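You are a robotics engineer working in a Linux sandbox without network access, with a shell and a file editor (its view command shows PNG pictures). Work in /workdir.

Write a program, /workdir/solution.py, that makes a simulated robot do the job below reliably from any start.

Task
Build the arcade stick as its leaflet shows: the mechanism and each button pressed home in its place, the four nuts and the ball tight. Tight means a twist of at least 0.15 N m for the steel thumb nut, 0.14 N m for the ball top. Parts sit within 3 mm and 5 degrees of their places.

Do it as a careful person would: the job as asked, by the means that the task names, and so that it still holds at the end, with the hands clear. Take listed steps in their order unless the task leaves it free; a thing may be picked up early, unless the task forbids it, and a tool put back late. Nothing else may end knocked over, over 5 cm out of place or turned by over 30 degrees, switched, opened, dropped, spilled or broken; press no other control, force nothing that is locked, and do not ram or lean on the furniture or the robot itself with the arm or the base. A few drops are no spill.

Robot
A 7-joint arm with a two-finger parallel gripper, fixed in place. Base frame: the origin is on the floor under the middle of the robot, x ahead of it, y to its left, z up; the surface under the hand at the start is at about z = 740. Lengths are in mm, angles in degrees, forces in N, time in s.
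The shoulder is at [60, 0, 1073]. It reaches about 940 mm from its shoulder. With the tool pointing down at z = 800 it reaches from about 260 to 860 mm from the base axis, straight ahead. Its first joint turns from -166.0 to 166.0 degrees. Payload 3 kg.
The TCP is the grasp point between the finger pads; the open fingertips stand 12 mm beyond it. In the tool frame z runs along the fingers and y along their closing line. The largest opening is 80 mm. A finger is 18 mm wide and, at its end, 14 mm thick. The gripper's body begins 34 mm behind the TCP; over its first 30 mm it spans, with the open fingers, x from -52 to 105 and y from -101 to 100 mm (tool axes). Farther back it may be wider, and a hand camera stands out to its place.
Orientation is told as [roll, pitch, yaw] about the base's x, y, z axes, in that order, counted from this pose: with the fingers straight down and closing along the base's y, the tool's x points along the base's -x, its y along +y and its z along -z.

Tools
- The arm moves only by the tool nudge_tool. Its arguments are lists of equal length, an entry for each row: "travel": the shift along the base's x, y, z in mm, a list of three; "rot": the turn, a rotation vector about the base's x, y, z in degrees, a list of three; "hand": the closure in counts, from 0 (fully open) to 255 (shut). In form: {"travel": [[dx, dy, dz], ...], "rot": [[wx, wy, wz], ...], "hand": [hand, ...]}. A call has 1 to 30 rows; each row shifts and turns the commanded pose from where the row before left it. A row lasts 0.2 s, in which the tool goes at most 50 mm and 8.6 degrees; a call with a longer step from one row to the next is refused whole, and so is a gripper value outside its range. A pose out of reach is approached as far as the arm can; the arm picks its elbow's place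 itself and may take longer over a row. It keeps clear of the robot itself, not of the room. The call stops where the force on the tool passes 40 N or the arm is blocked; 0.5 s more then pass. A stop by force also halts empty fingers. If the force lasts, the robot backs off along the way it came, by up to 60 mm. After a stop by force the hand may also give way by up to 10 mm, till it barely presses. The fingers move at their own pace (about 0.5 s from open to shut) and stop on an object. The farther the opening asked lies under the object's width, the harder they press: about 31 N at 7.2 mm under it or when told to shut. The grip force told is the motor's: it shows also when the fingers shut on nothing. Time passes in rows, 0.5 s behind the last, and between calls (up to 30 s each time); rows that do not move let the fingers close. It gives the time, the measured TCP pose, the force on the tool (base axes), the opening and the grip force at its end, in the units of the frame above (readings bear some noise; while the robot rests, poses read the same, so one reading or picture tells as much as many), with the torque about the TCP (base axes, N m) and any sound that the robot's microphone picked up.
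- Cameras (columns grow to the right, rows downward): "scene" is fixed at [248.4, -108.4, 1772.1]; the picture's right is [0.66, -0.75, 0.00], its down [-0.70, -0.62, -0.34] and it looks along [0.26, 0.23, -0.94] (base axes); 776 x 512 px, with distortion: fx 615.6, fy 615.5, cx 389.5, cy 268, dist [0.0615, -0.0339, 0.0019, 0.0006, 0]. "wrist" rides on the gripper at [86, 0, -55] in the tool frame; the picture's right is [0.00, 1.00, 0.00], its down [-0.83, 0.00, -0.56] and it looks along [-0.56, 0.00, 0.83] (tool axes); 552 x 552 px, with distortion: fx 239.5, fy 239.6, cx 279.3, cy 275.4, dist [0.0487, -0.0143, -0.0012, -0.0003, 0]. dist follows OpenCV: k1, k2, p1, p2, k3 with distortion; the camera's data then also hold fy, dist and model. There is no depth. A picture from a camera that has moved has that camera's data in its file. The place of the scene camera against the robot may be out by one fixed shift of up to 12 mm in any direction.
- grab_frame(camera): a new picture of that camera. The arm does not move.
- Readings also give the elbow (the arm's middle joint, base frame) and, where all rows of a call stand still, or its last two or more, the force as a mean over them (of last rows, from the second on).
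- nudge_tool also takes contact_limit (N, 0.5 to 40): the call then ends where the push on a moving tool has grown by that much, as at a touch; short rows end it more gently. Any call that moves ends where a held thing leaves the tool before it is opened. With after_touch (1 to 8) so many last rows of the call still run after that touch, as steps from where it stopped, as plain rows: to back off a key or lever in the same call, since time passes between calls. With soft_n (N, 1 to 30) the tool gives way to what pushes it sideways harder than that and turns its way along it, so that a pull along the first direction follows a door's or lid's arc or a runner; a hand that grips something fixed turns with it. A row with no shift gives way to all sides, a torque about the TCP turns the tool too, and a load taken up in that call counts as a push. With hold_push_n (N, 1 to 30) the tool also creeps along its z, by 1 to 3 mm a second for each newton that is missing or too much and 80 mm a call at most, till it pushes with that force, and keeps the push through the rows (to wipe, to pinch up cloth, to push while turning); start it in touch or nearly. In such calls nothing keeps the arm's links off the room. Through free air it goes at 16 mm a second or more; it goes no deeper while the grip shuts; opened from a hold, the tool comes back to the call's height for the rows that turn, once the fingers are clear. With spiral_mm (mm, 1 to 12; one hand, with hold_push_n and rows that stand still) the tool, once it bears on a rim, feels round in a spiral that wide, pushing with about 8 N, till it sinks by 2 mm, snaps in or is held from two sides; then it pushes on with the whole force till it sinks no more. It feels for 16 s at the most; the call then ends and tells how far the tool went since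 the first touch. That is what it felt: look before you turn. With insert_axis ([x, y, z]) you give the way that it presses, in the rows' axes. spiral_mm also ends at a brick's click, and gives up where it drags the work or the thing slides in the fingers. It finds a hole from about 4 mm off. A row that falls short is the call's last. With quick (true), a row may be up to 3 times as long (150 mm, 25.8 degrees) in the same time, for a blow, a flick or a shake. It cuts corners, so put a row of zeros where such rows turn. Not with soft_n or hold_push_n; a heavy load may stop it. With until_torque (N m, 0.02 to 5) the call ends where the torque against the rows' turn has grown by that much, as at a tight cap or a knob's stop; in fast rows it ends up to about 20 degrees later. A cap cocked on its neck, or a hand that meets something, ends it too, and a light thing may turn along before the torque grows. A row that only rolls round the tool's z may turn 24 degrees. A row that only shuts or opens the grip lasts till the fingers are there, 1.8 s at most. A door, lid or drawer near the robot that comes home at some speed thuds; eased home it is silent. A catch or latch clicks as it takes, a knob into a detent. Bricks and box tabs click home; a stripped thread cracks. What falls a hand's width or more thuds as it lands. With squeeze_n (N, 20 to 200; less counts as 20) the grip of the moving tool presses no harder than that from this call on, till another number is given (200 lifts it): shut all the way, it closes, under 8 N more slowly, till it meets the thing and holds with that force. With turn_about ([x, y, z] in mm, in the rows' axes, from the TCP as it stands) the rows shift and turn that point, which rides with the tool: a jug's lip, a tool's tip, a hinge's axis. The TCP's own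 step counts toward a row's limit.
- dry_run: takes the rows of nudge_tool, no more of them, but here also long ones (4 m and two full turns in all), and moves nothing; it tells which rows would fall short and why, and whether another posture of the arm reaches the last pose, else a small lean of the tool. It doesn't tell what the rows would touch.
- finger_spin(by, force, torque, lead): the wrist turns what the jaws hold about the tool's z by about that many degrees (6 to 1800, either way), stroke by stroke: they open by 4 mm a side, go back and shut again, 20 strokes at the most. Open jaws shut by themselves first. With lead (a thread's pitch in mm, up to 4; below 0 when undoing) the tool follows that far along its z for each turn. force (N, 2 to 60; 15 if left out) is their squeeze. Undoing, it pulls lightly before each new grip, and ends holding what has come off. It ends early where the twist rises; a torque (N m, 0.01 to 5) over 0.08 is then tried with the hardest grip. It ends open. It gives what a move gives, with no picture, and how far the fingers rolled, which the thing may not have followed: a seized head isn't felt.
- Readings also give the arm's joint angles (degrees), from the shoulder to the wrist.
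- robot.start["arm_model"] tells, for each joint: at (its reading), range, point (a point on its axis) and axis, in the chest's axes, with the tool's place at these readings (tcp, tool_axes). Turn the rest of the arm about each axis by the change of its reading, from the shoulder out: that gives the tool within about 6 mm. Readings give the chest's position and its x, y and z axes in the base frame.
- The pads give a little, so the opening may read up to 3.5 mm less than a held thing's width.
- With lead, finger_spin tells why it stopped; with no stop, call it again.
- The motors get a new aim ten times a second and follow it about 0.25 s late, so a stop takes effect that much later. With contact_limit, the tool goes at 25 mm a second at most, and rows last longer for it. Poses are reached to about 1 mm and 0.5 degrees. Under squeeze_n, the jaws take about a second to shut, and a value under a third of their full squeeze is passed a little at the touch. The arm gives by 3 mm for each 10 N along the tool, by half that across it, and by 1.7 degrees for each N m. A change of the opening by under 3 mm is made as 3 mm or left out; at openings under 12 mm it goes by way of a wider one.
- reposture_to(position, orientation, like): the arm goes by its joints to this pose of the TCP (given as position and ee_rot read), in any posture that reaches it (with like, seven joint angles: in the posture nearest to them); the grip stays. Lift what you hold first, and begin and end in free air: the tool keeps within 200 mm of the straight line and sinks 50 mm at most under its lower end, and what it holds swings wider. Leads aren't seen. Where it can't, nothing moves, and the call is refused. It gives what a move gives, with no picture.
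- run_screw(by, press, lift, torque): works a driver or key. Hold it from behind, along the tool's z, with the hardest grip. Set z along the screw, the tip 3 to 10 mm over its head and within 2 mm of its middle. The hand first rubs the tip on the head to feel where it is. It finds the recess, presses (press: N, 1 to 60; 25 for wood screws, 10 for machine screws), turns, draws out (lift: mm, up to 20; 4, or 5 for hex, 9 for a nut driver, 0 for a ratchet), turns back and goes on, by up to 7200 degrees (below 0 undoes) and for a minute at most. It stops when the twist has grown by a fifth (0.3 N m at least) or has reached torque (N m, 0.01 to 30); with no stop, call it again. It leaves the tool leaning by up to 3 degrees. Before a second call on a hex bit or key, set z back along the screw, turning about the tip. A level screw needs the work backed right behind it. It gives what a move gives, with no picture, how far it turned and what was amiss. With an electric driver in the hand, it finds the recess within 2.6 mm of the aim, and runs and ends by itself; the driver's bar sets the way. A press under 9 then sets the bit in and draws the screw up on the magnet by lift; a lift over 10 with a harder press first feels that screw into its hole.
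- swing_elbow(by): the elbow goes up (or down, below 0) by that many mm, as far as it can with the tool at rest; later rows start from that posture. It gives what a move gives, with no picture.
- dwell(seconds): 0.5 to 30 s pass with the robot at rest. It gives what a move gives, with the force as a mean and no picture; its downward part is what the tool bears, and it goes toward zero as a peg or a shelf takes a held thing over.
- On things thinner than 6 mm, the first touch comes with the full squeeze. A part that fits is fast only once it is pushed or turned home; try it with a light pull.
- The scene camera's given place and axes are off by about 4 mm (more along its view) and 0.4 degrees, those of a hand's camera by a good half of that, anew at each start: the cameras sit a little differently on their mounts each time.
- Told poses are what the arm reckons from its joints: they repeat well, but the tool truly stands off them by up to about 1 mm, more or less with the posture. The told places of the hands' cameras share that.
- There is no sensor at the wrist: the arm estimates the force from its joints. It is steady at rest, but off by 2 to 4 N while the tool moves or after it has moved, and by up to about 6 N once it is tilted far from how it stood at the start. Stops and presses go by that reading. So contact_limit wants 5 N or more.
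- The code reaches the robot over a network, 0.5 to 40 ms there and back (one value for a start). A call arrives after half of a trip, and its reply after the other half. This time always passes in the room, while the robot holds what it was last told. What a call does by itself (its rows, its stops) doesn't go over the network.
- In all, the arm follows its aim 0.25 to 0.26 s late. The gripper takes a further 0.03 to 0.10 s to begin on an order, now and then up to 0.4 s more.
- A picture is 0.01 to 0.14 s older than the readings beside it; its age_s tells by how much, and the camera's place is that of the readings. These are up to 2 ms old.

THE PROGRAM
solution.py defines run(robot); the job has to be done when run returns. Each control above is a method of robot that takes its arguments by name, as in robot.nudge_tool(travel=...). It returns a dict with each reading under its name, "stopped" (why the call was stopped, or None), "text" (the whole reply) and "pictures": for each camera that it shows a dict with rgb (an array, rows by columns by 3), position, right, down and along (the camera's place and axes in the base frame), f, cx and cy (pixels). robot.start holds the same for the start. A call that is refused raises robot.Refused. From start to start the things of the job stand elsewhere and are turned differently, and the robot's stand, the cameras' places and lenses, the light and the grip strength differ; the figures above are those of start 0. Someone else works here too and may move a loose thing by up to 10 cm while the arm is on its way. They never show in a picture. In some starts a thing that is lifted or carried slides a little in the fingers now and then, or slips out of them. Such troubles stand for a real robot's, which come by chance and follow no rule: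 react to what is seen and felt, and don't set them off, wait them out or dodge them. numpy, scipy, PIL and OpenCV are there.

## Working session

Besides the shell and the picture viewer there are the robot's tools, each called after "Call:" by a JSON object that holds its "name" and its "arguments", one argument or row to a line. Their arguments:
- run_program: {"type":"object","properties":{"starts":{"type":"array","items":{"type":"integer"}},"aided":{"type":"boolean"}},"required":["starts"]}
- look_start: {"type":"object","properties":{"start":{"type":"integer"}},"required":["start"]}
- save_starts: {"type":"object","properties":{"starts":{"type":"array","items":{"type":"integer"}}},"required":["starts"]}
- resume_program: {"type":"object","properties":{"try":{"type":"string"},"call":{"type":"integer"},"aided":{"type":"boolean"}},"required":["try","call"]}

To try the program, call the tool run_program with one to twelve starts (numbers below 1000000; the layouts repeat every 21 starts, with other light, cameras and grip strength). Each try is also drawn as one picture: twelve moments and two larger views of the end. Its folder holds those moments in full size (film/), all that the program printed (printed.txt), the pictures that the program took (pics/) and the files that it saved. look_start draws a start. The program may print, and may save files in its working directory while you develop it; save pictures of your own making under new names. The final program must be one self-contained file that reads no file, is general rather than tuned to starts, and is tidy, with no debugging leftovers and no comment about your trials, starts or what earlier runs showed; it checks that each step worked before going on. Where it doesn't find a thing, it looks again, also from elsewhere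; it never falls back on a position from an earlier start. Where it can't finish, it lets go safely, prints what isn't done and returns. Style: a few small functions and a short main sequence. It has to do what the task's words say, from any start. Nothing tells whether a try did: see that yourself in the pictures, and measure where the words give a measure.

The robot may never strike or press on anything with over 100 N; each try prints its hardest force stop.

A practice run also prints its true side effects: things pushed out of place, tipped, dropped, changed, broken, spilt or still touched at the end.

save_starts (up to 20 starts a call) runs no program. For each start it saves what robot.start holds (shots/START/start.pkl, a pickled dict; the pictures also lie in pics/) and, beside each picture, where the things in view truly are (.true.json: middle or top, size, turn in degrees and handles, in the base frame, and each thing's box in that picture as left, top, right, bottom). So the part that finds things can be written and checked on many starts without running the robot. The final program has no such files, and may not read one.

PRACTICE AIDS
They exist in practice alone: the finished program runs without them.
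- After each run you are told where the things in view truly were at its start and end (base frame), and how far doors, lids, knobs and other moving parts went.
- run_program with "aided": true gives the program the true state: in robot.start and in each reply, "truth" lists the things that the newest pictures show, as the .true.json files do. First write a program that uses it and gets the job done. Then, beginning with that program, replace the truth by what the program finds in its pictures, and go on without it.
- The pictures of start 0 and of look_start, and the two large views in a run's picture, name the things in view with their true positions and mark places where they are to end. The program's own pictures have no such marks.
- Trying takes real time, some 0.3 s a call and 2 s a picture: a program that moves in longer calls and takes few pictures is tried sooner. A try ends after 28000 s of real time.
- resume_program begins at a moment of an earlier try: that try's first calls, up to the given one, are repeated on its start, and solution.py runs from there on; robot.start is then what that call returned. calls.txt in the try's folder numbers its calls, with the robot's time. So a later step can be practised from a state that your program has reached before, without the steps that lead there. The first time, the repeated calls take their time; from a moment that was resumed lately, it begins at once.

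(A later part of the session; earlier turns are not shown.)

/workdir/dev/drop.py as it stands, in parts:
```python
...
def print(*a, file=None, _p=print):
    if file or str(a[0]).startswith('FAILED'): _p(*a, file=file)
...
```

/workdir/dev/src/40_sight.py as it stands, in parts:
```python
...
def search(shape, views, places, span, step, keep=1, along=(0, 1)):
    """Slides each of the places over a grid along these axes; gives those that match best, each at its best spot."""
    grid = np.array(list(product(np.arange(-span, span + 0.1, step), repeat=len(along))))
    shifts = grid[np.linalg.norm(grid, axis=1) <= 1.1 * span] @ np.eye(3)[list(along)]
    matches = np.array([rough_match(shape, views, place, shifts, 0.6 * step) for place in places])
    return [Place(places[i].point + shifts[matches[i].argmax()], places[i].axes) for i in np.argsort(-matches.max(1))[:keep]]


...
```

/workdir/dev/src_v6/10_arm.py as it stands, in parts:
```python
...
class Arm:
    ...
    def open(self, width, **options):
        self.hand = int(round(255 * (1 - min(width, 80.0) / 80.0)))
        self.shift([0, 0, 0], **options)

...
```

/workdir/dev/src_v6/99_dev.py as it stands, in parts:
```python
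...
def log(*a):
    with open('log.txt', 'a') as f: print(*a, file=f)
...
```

```bash
cd /workdir; sed -n '/def screw_tight/,/^# lead/p' dev/src_v6/80_job.py; sed -n '/def wring/,/^def screw_tight/p' dev/src_v6/80_job.py
```

```text
def screw_tight(bench, step, squeeze=200, push_down=7, strokes=4, twist=0.065):
    """Runs the part down its thread till the twist rises, and then wrings it with all that the grip will carry.
    The readings of the twist are rough, so their mean has to tell that the part holds; more clearly, if no rise was felt."""
    arm, part, point = bench.arm, step.part, get_round(bench, step, 3)
    for spell in range(6):
        arm.settle(pose_at(point + 3 * UP, arm.pose[5]))
        risen = arm.note(bench.robot.finger_spin(by=1800, force=15, torque=0.15, lead=1.0))["stopped"]
        log('   spin', arm.pose[:3], extra(arm), arm.reply['finger_force'])
        arm.open(part.width + part.spare, squeeze_n=200)
        if (risen or spell) and np.mean([wring(arm, part, point, squeeze, push_down) for _ in range(strokes)]) > twist * (1 if risen else 1.8):
            arm.shift((part.height - part.grip[2] + 22) * UP, step=6.0)
            return
    raise Failed(f"the {part.name} did not get tight")


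def unscrew(bench, step):
    """Undoes the part and lifts it off its thread."""
    arm, part, point = bench.arm, step.part, get_round(bench, step, 1)
    for stroke in range(6):
        arm.open(part.width + part.spare)
        arm.move(pose_at(point + (1 + 0.72 * stroke) * UP, arm.easy_yaw(point) - 130))
        arm.shut()
        arm.rows([0.06 * UP] * 12, [22 * UP] * 12)
    bench.held, bench.placed = Thing(part, tool_place(pose_at(part.grip, 0)).inverse()), []
    if not arm.shift(16 * UP, step=2.0, contact_limit=6):
        bench.placed = [release(bench)]


def fasten_ball(bench, step):
    """Screws the ball tight. If that levers the mechanism out of its clips, the ball has to come off again."""
    if bench.arm.clip != "pop":
        screw_tight(bench, step, squeeze=20, push_down=0, strokes=1, twist=0.19)
    if bench.arm.clip == "pop":
        unscrew(bench, step)
        raise Failed("the mechanism came out of its clips")


# lead: the height over its seat from which a part is lowered; short: how far over it the fingers may let go;
def wring(arm, part, point, squeeze, push_down):
    """Turns the part on till the pads slip on it; gives the twist that it bore. A push adds to the pads' hold."""
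    middle = arm.easy_yaw(point)
    arm.settle(pose_at(point + push_down / 2 * UP, np.clip(arm.pose[5], middle - 120, middle + 140)))
    if not -5 < arm.shut(squeeze) - part.width < 2:
        raise Failed(f"the {part.name} is not on its thread")
    arm.shift(-push_down * UP, step=2.0)
    arm.rows(np.zeros((24, 3)), [-UP] * 24)
    borne = arm.reply["moment"][2]
    arm.shift(push_down * UP)
    arm.open(part.width + part.spare, squeeze_n=200)
    log('   wring', borne, arm.reply["moment"][2], '=', round(borne - arm.reply["moment"][2], 2), arm.pose[:3])
    return borne - arm.reply["moment"][2]


def screw_tight(bench, step, squeeze=200, push_down=7, strokes=4, twist=0.065):
```

```bash
cd /workdir; cat dev/src/10_arm.py; for s in 1 13 0; do echo == $s; grep -n -B3 -A3 'heard: pop' runs/047_start$s/calls.log | cut -c1-260; done
```

```text
import re
from collections import Counter, namedtuple
from contextlib import suppress
from dataclasses import dataclass
from itertools import islice, product

import cv2
import numpy as np
from scipy.optimize import linear_sum_assignment
from scipy.spatial.transform import Rotation

UP = np.array([0.0, 0.0, 1.0])


class Failed(Exception):
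    """A step could not be done."""


class OutOfReach(Failed):
    """The arm fell short of a pose."""


class Missing(Failed):
    """A part did not show, from wherever it was looked for."""


def turn(vector):
    return Rotation.from_rotvec(vector, degrees=True).as_matrix()


def heading(angle):
    return np.array([np.cos(np.radians(angle)), np.sin(np.radians(angle)), 0.0])


def bearing(vector):
    return np.degrees(np.arctan2(vector[1], vector[0]))


def wrap(angle):
    return (angle + 180.0) % 360.0 - 180.0


def pose_at(point, yaw, pitch=0.0, roll=0.0):
    """A tool pose [x, y, z, roll, pitch, yaw]. The camera trails the heading yaw; pitch > 0 raises it."""
    return np.array([*point, roll, pitch, yaw], float)


def tool_axes(pose):
    return Rotation.from_euler("yxz", pose[[4, 3, 5]], degrees=True).as_matrix() * [-1.0, 1.0, -1.0]


def raised(pose, height):
    return pose + [0, 0, height, 0, 0, 0]


class Place:
    """A frame: its origin and its axes, as columns. A part's origin is the middle of its foot."""

    def __init__(self, point, axes=np.eye(3)):
        self.point, self.axes = np.array(point, float), axes

    def __matmul__(self, other):
        return Place(self.at(other.point), self.axes @ other.axes)

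    def at(self, points):
        return self.point + np.asarray(points) @ self.axes.T

    def inverse(self):
        return Place(-self.point @ self.axes, self.axes.T)

    def moved(self, change, pivot):
        spin = turn(change[3:6])
        return Place(pivot + change[:3] + spin @ (self.point - pivot), spin @ self.axes)

    def tilted_to(self, tilt, pivot):
        """The frame turned about a level line through the pivot till it has this tilt."""
        hinge = heading(bearing(self.axes[:, 2]) + 90)
        return self.moved(np.r_[0, 0, 0, (tilt - self.tilt) * hinge], pivot)

    @property
    def tilt(self):
        return np.degrees(np.arccos(np.clip(self.axes[2, 2], -1, 1)))

    @property
    def yaw(self):
        return bearing(self.axes[:, 0])


def tool_place(pose):
    return Place(pose[:3], tool_axes(pose))


def tool_pose(place):
    pitch, roll, yaw = Rotation.from_matrix(place.axes * [-1.0, 1.0, -1.0]).as_euler("yxz", degrees=True)
    return pose_at(place.point, yaw, pitch, roll)


class Kinematics:
    """Tells whether the arm reaches a pose (base frame) with room left in its joints."""

    def __init__(self, start):
        model, chest = start["arm_model"], np.array(start["chest position"])
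        self.zero = np.array(model["at"])
        self.low, self.high = np.array(model["range"]).T
        self.low[3] = 33.0      # with the elbow any straighter, the arm is as good as stretched
        self.points, self.axes = np.array(model["point"]) + chest, np.array(model["axis"])
        self.tcp, self.tool = np.array(model["tcp"]) + chest, np.array(model["tool_axes"]).T

    def forward(self, joints):
        spin, shift, points, axes = np.eye(3), np.zeros(3), [], []
        steps = turn(self.axes * (joints - self.zero)[:, None])
        for point, axis, step in zip(self.points, self.axes, steps):
            points.append(spin @ point + shift)
            axes.append(spin @ axis)
            spin, shift = spin @ step, shift + spin @ (point - step @ point)
        return spin @ self.tcp + shift, spin @ self.tool, np.array(points), np.array(axes)

    def solve(self, pose):
        """Joint angles, their least distance from a limit, and the wrist's place."""
        side = bearing(pose[:2] - self.points[0, :2])
        joints = np.array([side, 25.0, 0.0, 115.0, 0.0, 40.0, side - pose[5]])
        for share in (0, 0, 0, 0.2, 0.4, 0.6, 0.8, 1, 1, 1, 1, 1, 1, 1):
            tcp, tool, points, axes = self.forward(joints)
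            wanted = tool_axes(pose * [1, 1, 1, share, share, 1])
            error = np.r_[pose[:3] - tcp, 300 * Rotation.from_matrix(wanted @ tool.T).as_rotvec()]
            jacobian = np.vstack([np.cross(axes, tcp - points).T, 300 * axes.T])
            step = np.degrees(jacobian.T @ np.linalg.solve(jacobian @ jacobian.T + 200 * np.eye(6), error))
            joints = joints + step * min(1.0, 30 / (np.abs(step).max() + 1e-9))
            joints[3] = max(joints[3], self.low[3] + (20 if share < 1 else 0))
        room = min((joints - self.low).min(), (self.high - joints).min())
        return joints, (room if np.linalg.norm(error) < 2 else -90.0), points[5]


class Arm:
    """The robot's controls, with all poses in a frame that lies on the table."""

    def __init__(self, robot):
        self.robot, self.kinematics = robot, Kinematics(robot.start)
        self.origin, self.angle = np.array([0.0, 0.0, 740.0]), 0.0
        self.hand, self.clip = 0, None      # the closure asked for, and the last sound of a clip: snap or pop
        self.note(robot.start)

    def note(self, reply):
        self.reply = reply
        self.clip = [self.clip, *re.findall(r"snap|pop", "".join(re.findall(r"heard:.*", reply.get("text", ""))))][-1]
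        self.pitch, self.roll, yaw = Rotation.from_euler("xyz", reply["ee_rot"], degrees=True).as_euler("yxz", True)
        rough = bearing(reply["position"]) - reply["joint angles"][6]
        self.base_yaw = rough + wrap(yaw - rough)
        return reply

    @property
    def frame(self):
        return turn(self.angle * UP)

    @property
    def table(self):
        return Place(self.origin, self.frame)

    @property
    def pose(self):
        point = (np.array(self.reply["position"]) - self.origin) @ self.frame
        return np.r_[point, self.roll, self.pitch, self.base_yaw - self.angle]

    @property
    def width(self):
        return self.reply["width"]

    def is_at(self, pose):
        return np.linalg.norm((self.pose - pose)[:3]) < 2.5 and np.abs(self.pose - pose)[3:].max() < 2

    def in_base(self, pose):
        return np.r_[self.origin + self.frame @ pose[:3], pose[3:5], pose[5] + self.angle]

    def easy_yaw(self, point):
        """The yaw that leaves the last joint in the middle of its range."""
        return bearing(self.origin + self.frame @ point[:3]) - self.angle + 45.0

    def unwound(self, pose):
        middle = self.easy_yaw(pose)
        return np.r_[pose[:5], middle + wrap(pose[5] - middle)]

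    def reach(self, pose):
        _, room, wrist = self.kinematics.solve(self.in_base(pose))
        return room, (wrist - self.origin) @ self.frame

    def rows(self, travel, rot, **options):
        """Runs rows; True where none of them was stopped."""
        travel, rot = np.array(travel) @ self.frame.T, np.array(rot) @ self.frame.T
        for i in range(0, len(travel), 30):
            part = slice(i, i + 30)
            self.note(self.robot.nudge_tool(travel=travel[part].tolist(), rot=rot[part].tolist(),
                                            hand=[self.hand] * len(travel[part]), **options))
            if self.reply["stopped"]:
                return False
        return True

    def move(self, *poses, step=45.0, **options):
        """Straight lines through the poses, easing into and out of each."""
        path = [self.pose]
        for goal in poses:
            start, change = path[-1], goal - path[-1]
            length = max(np.linalg.norm(change[:3]) / step, np.linalg.norm(change[3:]) / 8.0)
            if np.abs(change).max() < 1 and goal is not poses[-1]:
                continue
            count = int(np.ceil(length)) + (2 if length > 1.5 and step > 10 else 0)
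            weights = np.ones(max(count, 1))
            if count > np.ceil(length):
                weights[[0, -1]] = 0.35
            path += [start + change * share for share in np.cumsum(weights) / weights.sum()]
        axes = [tool_axes(pose) for pose in path]
        rot = [Rotation.from_matrix(b @ a.T).as_rotvec(degrees=True) for a, b in zip(axes, axes[1:])]
        return self.rows(np.diff(np.array(path)[:, :3], axis=0), rot, **options)

    def shift(self, vector, step=20.0, **options):
        count = max(1, int(np.ceil(np.linalg.norm(vector) / step)))
        return self.rows([np.array(vector) / count] * count, np.zeros((count, 3)), **options)

    def settle(self, pose, within=0.4):
        """Takes up the last fraction of a millimetre."""
        for _ in range(4):
            error = pose - self.pose
            if np.linalg.norm(error[:2]) < within and abs(error[2]) < 2 * within and np.abs(error[3:]).max() < 0.4:
                return
            self.move(self.pose + (0.8 if np.abs(error).max() < 1.5 else 1.0) * error)

    def drift(self, pose):
        """How far the joints are from the usual posture at this upright pose, and how far the hand would stray on the way."""
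        pose, joints = self.in_base(pose), np.array(self.reply["joint angles"])
        usual = self.kinematics.solve(pose)[0]
        tcp, tool, _, _ = self.kinematics.forward((usual + joints) / 2)
        return np.abs(usual - joints).max(), np.linalg.norm(tcp - pose[:3]) + 110 * np.hypot(*tool[:2, 2])

    def swivel(self, pose):
        """Turns the upright tool on the spot, and goes back to the usual posture as it does."""
        pose = self.in_base(pose)
        joints, room, _ = self.kinematics.solve(pose)
        if room > 0:
            with suppress(self.robot.Refused):
                self.note(self.robot.reposture_to(position=pose[:3].tolist(), orientation=[0.0, 0.0, wrap(pose[5])],
                                                  like=joints.tolist()))

    def open(self, width, **options):
        self.hand = int(round(255 * (1 - min(width, 80.0) / 80.0)))
        self.shift([0, 0, 0], **options)

    def shut(self, squeeze=200):
        self.open(0.0, squeeze_n=squeeze)
        return self.width
== 1
102-134 232.8 repos 0  [-70.   -4.1 138. ] [0.1, 0.0, 104.7] w 32.8 F [-0.5  1.8 -0.5] M [-0.15, -0.13, 0.1] 
103-135 233.6 nudge 1  [-70.   -4.2 132.7] [0.2, 0.1, 104.7] w 32.8 F [-0.7  1.  -0.1] M [-0.2, -0.23, 0.05] 
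104-137 234.4 nudge 1  [-69.9  -4.3 126.3] [0.0, -0.5, 104.7] w 32.8 F [-0.9  0.8  0.6] M [-0.01, -0.16, -0.17] 
105:138 235.9 nudge 5 {'contact_limit': 30} [-69.6  -4.1 119.2] [0.0, -0.4, 104.7] w 32.8 F [-0.4  0.6 -0.4] M [0.07, -0.23, 0.03]  heard: pop
106-139 236.9 nudge 1 {'squeeze_n': 200} [-69.5  -4.3 120.2] [0.0, -0.4, 104.7] w 42.8 F [0.6 0.6 1.3] M [0.1, -0.2, -0.11]  heard: snap
107-140 238.6 nudge 6  [-69.4  -4.6 155.9] [0.0, -0.4, 104.7] w 42.8 F [-0.   1.4 -0.2] M [-0.21, -0.12, -0.08] 
108-141 239.3 nudge 1 {'squeeze_n': 200} [-69.4  -4.6 155.5] [0.0, -0.4, 104.7] w 46.8 F [-0.2  1.3 -0.2] M [-0.31, -0.15, -0.06] 
--
119-152 262.8 nudge 1  [-69.7  -3.7 118.3] [0.2, -0.3, -129.3] w 47.2 F [ 0.1 -0.1  0.5] M [-0.04, -0.26, -0.08] 
120-153 263.5 nudge 1  [-70.   -4.3 118.4] [-0.1, 0.1, -128.8] w 47.2 F [0.5 0.5 0.6] M [-0.16, -0.3, -0.07] 
121-154 264.2 nudge 1  [-70.2  -4.4 118.3] [-0.1, 0.1, -129.3] w 47.2 F [0.4 0.5 0. ] M [-0.09, -0.31, -0.05] 
122:155 266.3 nudge 1 {'squeeze_n': 20} [-70.   -3.7 117.7] [-0.1, 0.0, -129.4] w 33.4 F [-0.1  1.   1. ] M [-0.27, -0.37, -0.07]  heard: pop
123-156 267.0 nudge 1  [-70.3  -2.6 118.4] [-0.1, 0.2, -129.4] w 33.4 F [-0.1  0.3  5.3] M [-0.28, -0.26, -0.09] 
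124-157 273.6 nudge 30  [-70.2  -3.1 118.3] [0.0, 0.1, 170.7] w 33.4 F [ 3.4 -0.7  5.3] M [-0.28, -0.07, 0.01] 
125-158 275.9 nudge 1 {'squeeze_n': 200} [-69.9  -3.4 117.6] [0.0, 0.2, 170.7] w 47.2 F [0.9 0.8 0.6] M [-0.13, -0.09, 0.03] 
== 13
110-143 241.1 nudge 1  [-70.   -4.3 153.9] [-0.2, 0.0, 60.4] w 46.6 F [ 0.9  0.8 -0.1] M [0.21, 0.05, 0.15] 
111-144 243.6 nudge 10 {'contact_limit': 8} [-70.1  -4.1 118.8] [-0.2, 0.0, 60.4] w 46.6 F [ 0.3 -0.6  0.9] M [0.09, -0.06, 0.32] 
112-145 244.3 nudge 1  [-69.7  -3.8 119. ] [0.3, 0.1, 60.4] w 46.6 F [ 0.2 -0.4 -0.1] M [0.23, -0.03, 0.14] 
113:146 250.1 finge 0 {'by': 240, 'force': 4, 'torque': 0.15, 'lead': 1.0} [-70.   -4.  118.8] [0.2, 0.3, -24.7] w 33.7 F [0.3 0.5 0.7] M [0.1, -0.03, 0.13] it has come off its thread and is still held heard: pop
114-147 250.8 nudge 1 {'squeeze_n': 200} [-70.   -3.9 118.8] [0.2, 0.3, -24.7] w 46.6 F [0.1 0.4 0.5] M [0.07, -0.05, 0.11]  heard: snap
115-148 251.5 nudge 1  [-70.3  -4.1 118.8] [-0.1, -0.1, -24.7] w 46.6 F [0.7 1.2 0.3] M [0.07, 0.18, 0.16] 
116-149 269.6 finge 0 {'by': 240, 'force': 15, 'torque': 0.15, 'lead': 1.0} [-70.5  -3.7 117.4] [-0.3, 0.1, -84.9] w 51.7 F [0.4 0.6 0.1] M [0.13, 0.0, 0.24] 
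--
123-156 299.4 finge 0 {'by': 240, 'force': 4, 'torque': 0.15, 'lead': 1.0} [-70.2  -3.7 117.1] [0.1, 0.1, 35.2] w 51.7 F [ 0.1  0.5 -0.2] M [0.12, 0.1, 0.2] 
124-157 300.2 nudge 1 {'squeeze_n': 200} [-70.2  -3.7 117.1] [0.1, 0.1, 35.2] w 46.6 F [ 0.2  0.5 -0.1] M [0.12, 0.11, 0.21] 
125-158 300.9 nudge 1  [-70.2  -3.7 117.1] [0.1, 0.1, 35.2] w 46.6 F [ 0.2  0.6 -0.3] M [0.13, 0.1, 0.2] 
126:159 307.5 finge 0 {'by': 240, 'force': 4, 'torque': 0.15, 'lead': 1.0} [-69.7  -4.8 116.8] [0.1, -0.1, -114.9] w 33.7 F [ 0.5  1.3 -0.3] M [0.27, -0.01, 0.13] it has come off its thread and is still held heard: pop
127-160 308.4 nudge 1 {'squeeze_n': 200} [-69.4  -4.4 116.8] [0.2, -0.2, -114.8] w 46.6 F [-0.2  0.1 -0.8] M [0.05, -0.05, 0.13]  heard: snap
128-161 315.1 nudge 30  [-69.5  -4.6 117.2] [0.0, 0.2, 114.4] w 46.6 F [-0.3  0.4  0.8] M [0.14, -0.13, 0.23] 
129-162 317.6 nudge 10  [-69.3  -4.2 117.1] [-0.1, 0.1, -172.3] w 46.6 F [-0.2  0.2 -1.3] M [0.07, -0.08, 0.21] 
--
198-231 436.2 nudge 1  [-70.5  -3.9 116.4] [0.0, -0.2, -52.3] w 46.6 F [ 0.6  0.1 -0.5] M [0.25, -0.11, 0.22] 
199-232 436.9 nudge 1  [-69.6  -3.4 116.2] [0.0, -0.2, -52.3] w 46.6 F [ 0.6  0.2 -0.5] M [0.07, -0.11, 0.2] 
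200-233 437.6 nudge 1  [-70.4  -3.9 116.2] [-0.1, -0.2, -52.8] w 46.6 F [ 1.  -0.5 -0.7] M [0.11, -0.05, 0.18] 
201:234 438.8 nudge 1 {'squeeze_n': 20} [-70.   -4.2 116.4] [0.0, 0.2, -52.7] w 33.7 F [0.4 0.4 0. ] M [0.16, -0.19, 0.13]  heard: pop
202-235 439.5 nudge 1  [-70.   -4.1 116.4] [0.0, 0.2, -52.7] w 33.7 F [ 1.7 -1.7  6.2] M [0.14, -0.13, 0.15] 
203-236 446.0 nudge 30  [-69.9  -4.  116.6] [0.0, -0.1, 7.1] w 33.7 F [ 1.  -2.2  5.8] M [0.07, -0.07, 0.15] 
204-237 447.4 nudge 1 {'squeeze_n': 200} [-69.9  -4.1 116.6] [0.0, -0.1, 7.2] w 46.6 F [-0.1  0.2 -0.2] M [0.05, -0.12, 0.16] 
== 0
129-167 271.1 nudge 1  [-70.   -3.8 126.1] [0.0, 0.2, 60.1] w 33.5 F [ 0.   0.3 -0.3] M [-0.1, -0.1, 0.03] 
130-168 271.8 nudge 1  [-70.1  -3.8 126.3] [0.0, 0.1, 60.1] w 33.5 F [ 0.   0.2 -0.3] M [-0.11, -0.11, 0.02] 
131-169 272.6 nudge 1  [-69.4  -4.3 126.2] [0.0, 0.1, 60.1] w 33.5 F [-0.1  0.9 -0.1] M [-0.05, 0.03, 0.03] 
132:170 274.1 nudge 5 {'contact_limit': 30} [-69.7  -4.3 119.5] [0.0, 0.1, 60.1] w 33.5 F [-0.7 -0.4 -1.4] M [0.0, -0.13, -0.05]  heard: pop
133-171 275.0 nudge 1 {'squeeze_n': 200} [-69.8  -4.3 119.6] [-0.5, 0.3, 60.1] w 43.5 F [-0.5 -0.8 -0.2] M [-0.14, -0.1, -0.08]  heard: snap
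134-172 276.9 nudge 7  [-69.2  -4.6 156.3] [-0.5, 0.2, 60.1] w 43.5 F [ 0.4  0.8 -1.5] M [0.01, -0.01, -0.09] 
135-173 277.6 nudge 1 {'squeeze_n': 200} [-69.2  -4.6 156.3] [-0.5, 0.2, 60.1] w 47.5 F [ 0.4  0.8 -1.5] M [0.0, -0.02, -0.08] 
--
141-179 287.1 nudge 1  [-70.6  -4.3 119.2] [-0.1, 0.3, -172.7] w 47.5 F [ 1.3  0.7 -1.6] M [0.04, 0.0, -0.11] 
142-180 287.8 nudge 1  [-69.8  -3.6 119. ] [0.0, 0.2, -172.7] w 47.5 F [ 0.7 -0.  -1.4] M [0.04, -0.08, -0.13] 
143-181 288.5 nudge 1  [-70.6  -4.3 119.3] [0.2, -0.2, -172.2] w 47.5 F [ 0.6 -0.2 -1.6] M [-0.02, 0.01, -0.18] 
144:182 289.8 nudge 1 {'squeeze_n': 20} [-70.2  -4.3 119.4] [0.1, -0.5, -172.2] w 33.2 F [ 0.7 -0.6 -1.2] M [-0.12, -0.07, -0.13]  heard: pop
145-183 290.5 nudge 1  [-70.2  -4.3 119.3] [0.1, -0.4, -172.2] w 33.2 F [ 1.1 -2.8  5.2] M [-0.15, -0.02, -0.14] 
146-184 297.0 nudge 30  [-70.2  -4.2 119.2] [0.2, -0.2, 127.7] w 33.2 F [ 3.3 -3.1  6.1] M [0.12, 0.0, -0.01] 
147-185 298.3 nudge 1 {'squeeze_n': 200} [-70.2  -4.3 119.1] [0.2, -0.2, 127.7] w 47.2 F [ 1.6 -0.4 -0.7] M [0.16, -0.06, -0.02]  heard: snap
--
165-203 330.5 nudge 1  [-69.4  -4.2 119.1] [0.2, 0.3, -173.0] w 47.2 F [1.  0.4 0.3] M [0.18, 0.13, -0.1] 
166-204 331.2 nudge 1  [-71.   -3.7 118.4] [0.1, -0.4, -172.5] w 47.2 F [ 1.   1.  -0.2] M [0.0, 0.08, -0.06] 
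167-205 331.9 nudge 1  [-69.2  -4.  117.9] [-0.2, 0.0, -172.5] w 47.2 F [ 0.5  0.2 -1.3] M [0.03, 0.02, -0.05] 
168:206 333.2 nudge 1 {'squeeze_n': 20} [-69.5  -3.7 118. ] [-0.3, 0.0, -172.4] w 33.2 F [-0.2  1.2 -0.7] M [-0.04, 0.03, -0.11]  heard: pop
169-207 333.9 nudge 1  [-69.5  -3.7 118. ] [-0.2, 0.0, -172.4] w 33.2 F [ 1.1 -1.6  5.8] M [-0.06, 0.07, -0.11] 
170-208 340.4 nudge 30  [-69.8  -3.6 118.3] [-0.1, 0.1, 127.7] w 33.2 F [ 1.  -2.5  7.1] M [0.12, -0.01, -0.02] 
171-209 341.8 nudge 1 {'squeeze_n': 200} [-69.7  -3.7 118.3] [-0.1, 0.1, 127.7] w 47.2 F [0.5 0.7 0.2] M [0.06, 0.09, -0.03]  heard: snap
```

```bash
cd /workdir; python3 - <<'E'
import glob,re
for d in sorted(glob.glob('runs/04[2-4]_start*')):
    L=open(d+'/calls.log').read().split('\n')
    # ball phase: finger spins at the stick place
    out=[]
    for i,l in enumerate(L):
        m=re.match(r'(\d+) \S+ (\w+) (\d+) (\{.*?\})? *\[ *(\S+) +(\S+) +(\S+) *\]',l)
        if not m: continue
        try: x,y,z=[float(v) for v in m.groups()[4:7]]
        except: continue
        if abs(x+70)<4 and abs(y+4)<4 and 110<z<124:
            w=float(re.search(r' w (\S+)',l)[1]); M=eval(re.search(r'M (\[.*?\])',l)[1])
            if m[2]=='finge': out.append('F%.1f'%z+('!' if 'come off' in l else '^' if 'rose' in l else ''))
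            elif m[3]=='24': 
                M2=None
                for k in L[i+1:i+4]:
                    if "'squeeze_n': 200" in k: M2=eval(re.search(r'M (\[.*?\])',k)[1]); break
                out.append('W%.2f'%(M[2]-(M2[2] if M2 else 0)))
    T=open(d+'/log.txt').read()
    print(d[5:],' '.join(out), T.count('came out of its clips'))
E
grep -h 'stroke' runs/046_start{0,1,2,4}/log.txt | cut -c1-100 | head -90
```

```text
042_start1 F115.3 F117.3^ W0.21 0
042_start11 F114.9 F117.1^ W0.40 0
042_start12  0
042_start41 F115.2 F117.5! W0.03 F116.5^ W0.16 F118.1^ W0.25 0
042_start42 F115.1 F116.9^ W0.46 0
042_start44 F117.8 F119.0 F117.6^ W0.40 0
042_start45 F114.7 F117.3^ W0.30 0
042_start46 F116.2 F117.5^ W0.59 0
042_start49 F116.4! W0.03 F114.2^ W0.21 0
042_start51  0
042_start57 F117.8! W0.01 F117.1 W0.00 F117.6^ W0.33 0
042_start58  0
043_start1 F116.5 F116.6^ W0.38 1
043_start12  0
043_start13 F117.2! W0.02 F115.3 W0.02 F118.3^ W0.53 F116.0! W-0.08 F116.2! W0.04 F118.5^ W0.20 F117.6! W0.01 F114.4 W0.07 F117.7^ W0.39 F117.0! W0.01 F115.3 W0.03 F117.2^ W0.50 7
043_start14  0
043_start15  0
043_start16  0
043_start2  0
043_start20 F117.1 F117.9^ W0.30 0
043_start5 F116.6 F116.9^ W0.60 0
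043_start7 F116.2 F117.3^ W0.48 0
043_start8  0
043_start9  0
044_start12 F113.7 F117.6^ W0.23 1
044_start13 F113.6 F116.5^ W0.26 1
044_start14 F115.0 F116.9^ W0.45 0
044_start15 F117.6! W0.02 F116.9^ W0.18 F117.5^ W0.47 0
044_start16 F117.2! W0.02 F117.1! W-0.03 F117.8^ W0.22 0
044_start2 F116.1 F116.5^ W0.27 0
044_start3 F116.0 F117.7^ W0.48 0
044_start4 F114.1 F116.3^ W0.27 0
044_start5  0
044_start6  0
044_start8 F116.3 F117.4^ W0.35 0
044_start9 F117.5! W0.03 F117.1! W0.03 F117.6! W0.32 F116.7! W0.00 F116.7 W0.25 F118.0^ W0.37 6
   stroke 120 -0.14 -0.17 = 0.03 [-69.9  -3.9 119.2]
   stroke 120 -0.06 -0.07 = 0.01 [-70.   -3.9 118.4]
   stroke 120 -0.03 -0.05 = 0.02 [-70.1  -3.9 118.3]
   stroke 120 -0.07 -0.06 = -0.01 [-71.1  -3.3 117.6]
   stroke 120 -0.05 -0.05 = 0.0 [-70.8  -3.5 117.3]
   stroke 120 -0.08 -0.08 = 0.0 [-69.7  -4.  116.7]
   stroke 120 -0.14 -0.16 = 0.02 [-70.7  -3.4 117.1]
   stroke 120 -0.16 -0.13 = -0.03 [-70.1  -3.7 116.6]
   stroke 120 -0.11 -0.08 = -0.03 [-70.1  -3.6 115.8]
   stroke 120 -0.21 -0.2 = -0.01 [-70.7  -3.3 115.6]
   stroke 60 -0.1 -0.12 = 0.02 [-70.1  -3.7 115.7]
   stroke 60 -0.08 -0.09 = 0.01 [-70.3  -3.9 114.8]
   stroke 60 0.02 0.0 = 0.02 [-70.6  -4.  114.4]
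   stroke 60 0.04 -0.15 = 0.19 [-70.6  -4.  115.2]
   stroke 24 0.13 -0.07 = 0.2 [-70.   -3.9 113.9]
   stroke 120 0.04 0.04 = 0.0 [-69.4  -3.9 119.2]
   stroke 120 -0.05 0.0 = -0.05 [-69.6  -3.7 118.2]
   stroke 120 -0.08 -0.06 = -0.02 [-69.6  -4.  117.9]
   stroke 120 -0.1 -0.09 = -0.01 [-70.3  -3.3 117.6]
   stroke 120 -0.12 -0.08 = -0.04 [-69.5  -3.7 117.2]
   stroke 120 0.06 0.07 = -0.01 [-69.5  -3.6 117.1]
   stroke 120 -0.05 -0.03 = -0.02 [-70.5  -3.3 116.9]
   stroke 120 -0.21 -0.21 = 0.0 [-69.4  -3.9 116.3]
   stroke 120 0.05 0.03 = 0.02 [-70.3  -3.3 115.9]
   stroke 120 -0.05 -0.03 = -0.02 [-69.7  -3.8 116.2]
   stroke 60 0.01 0.01 = 0.0 [-69.7  -3.7 115.1]
   stroke 60 0.2 0.18 = 0.02 [-69.9  -4.  115.2]
   stroke 60 -0.16 -0.16 = 0.0 [-69.7  -3.6 115.5]
   stroke 60 0.15 0.0 = 0.15 [-69.8  -3.7 114.8]
   stroke 60 0.26 -0.05 = 0.31 [-69.8  -3.9 113.2]
   stroke 120 0.07 0.07 = 0.0 [-69.7  -4.2 119. ]
   stroke 120 0.04 0.02 = 0.02 [-69.8  -4.4 117.9]
   stroke 120 0.03 0.02 = 0.01 [-69.3  -4.3 117.5]
   stroke 120 -0.01 0.0 = -0.01 [-69.6  -4.2 117.3]
   stroke 120 -0.03 -0.01 = -0.02 [-69.4  -4.2 117.2]
   stroke 120 -0.11 -0.1 = -0.01 [-69.3  -4.3 117.3]
   stroke 120 -0.07 -0.07 = 0.0 [-69.8  -4.  116.5]
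   stroke 120 -0.1 -0.07 = -0.03 [-69.9  -4.  116.8]
   stroke 120 -0.04 -0.04 = 0.0 [-69.3  -4.  116.3]
   stroke 120 -0.16 -0.14 = -0.02 [-69.6  -4.  115.4]
   stroke 60 0.11 0.08 = 0.03 [-69.7  -3.5 115.6]
   stroke 60 0.03 0.01 = 0.02 [-69.9  -3.7 115.1]
   stroke 60 0.05 0.03 = 0.02 [-70.   -3.5 115. ]
   stroke 60 0.21 -0.02 = 0.23 [-70.2  -3.8 114.3]
   stroke 24 0.33 0.03 = 0.3 [-69.7  -3.2 114.1]grep: runs/046_start4/log.txt: No such file or directory
```

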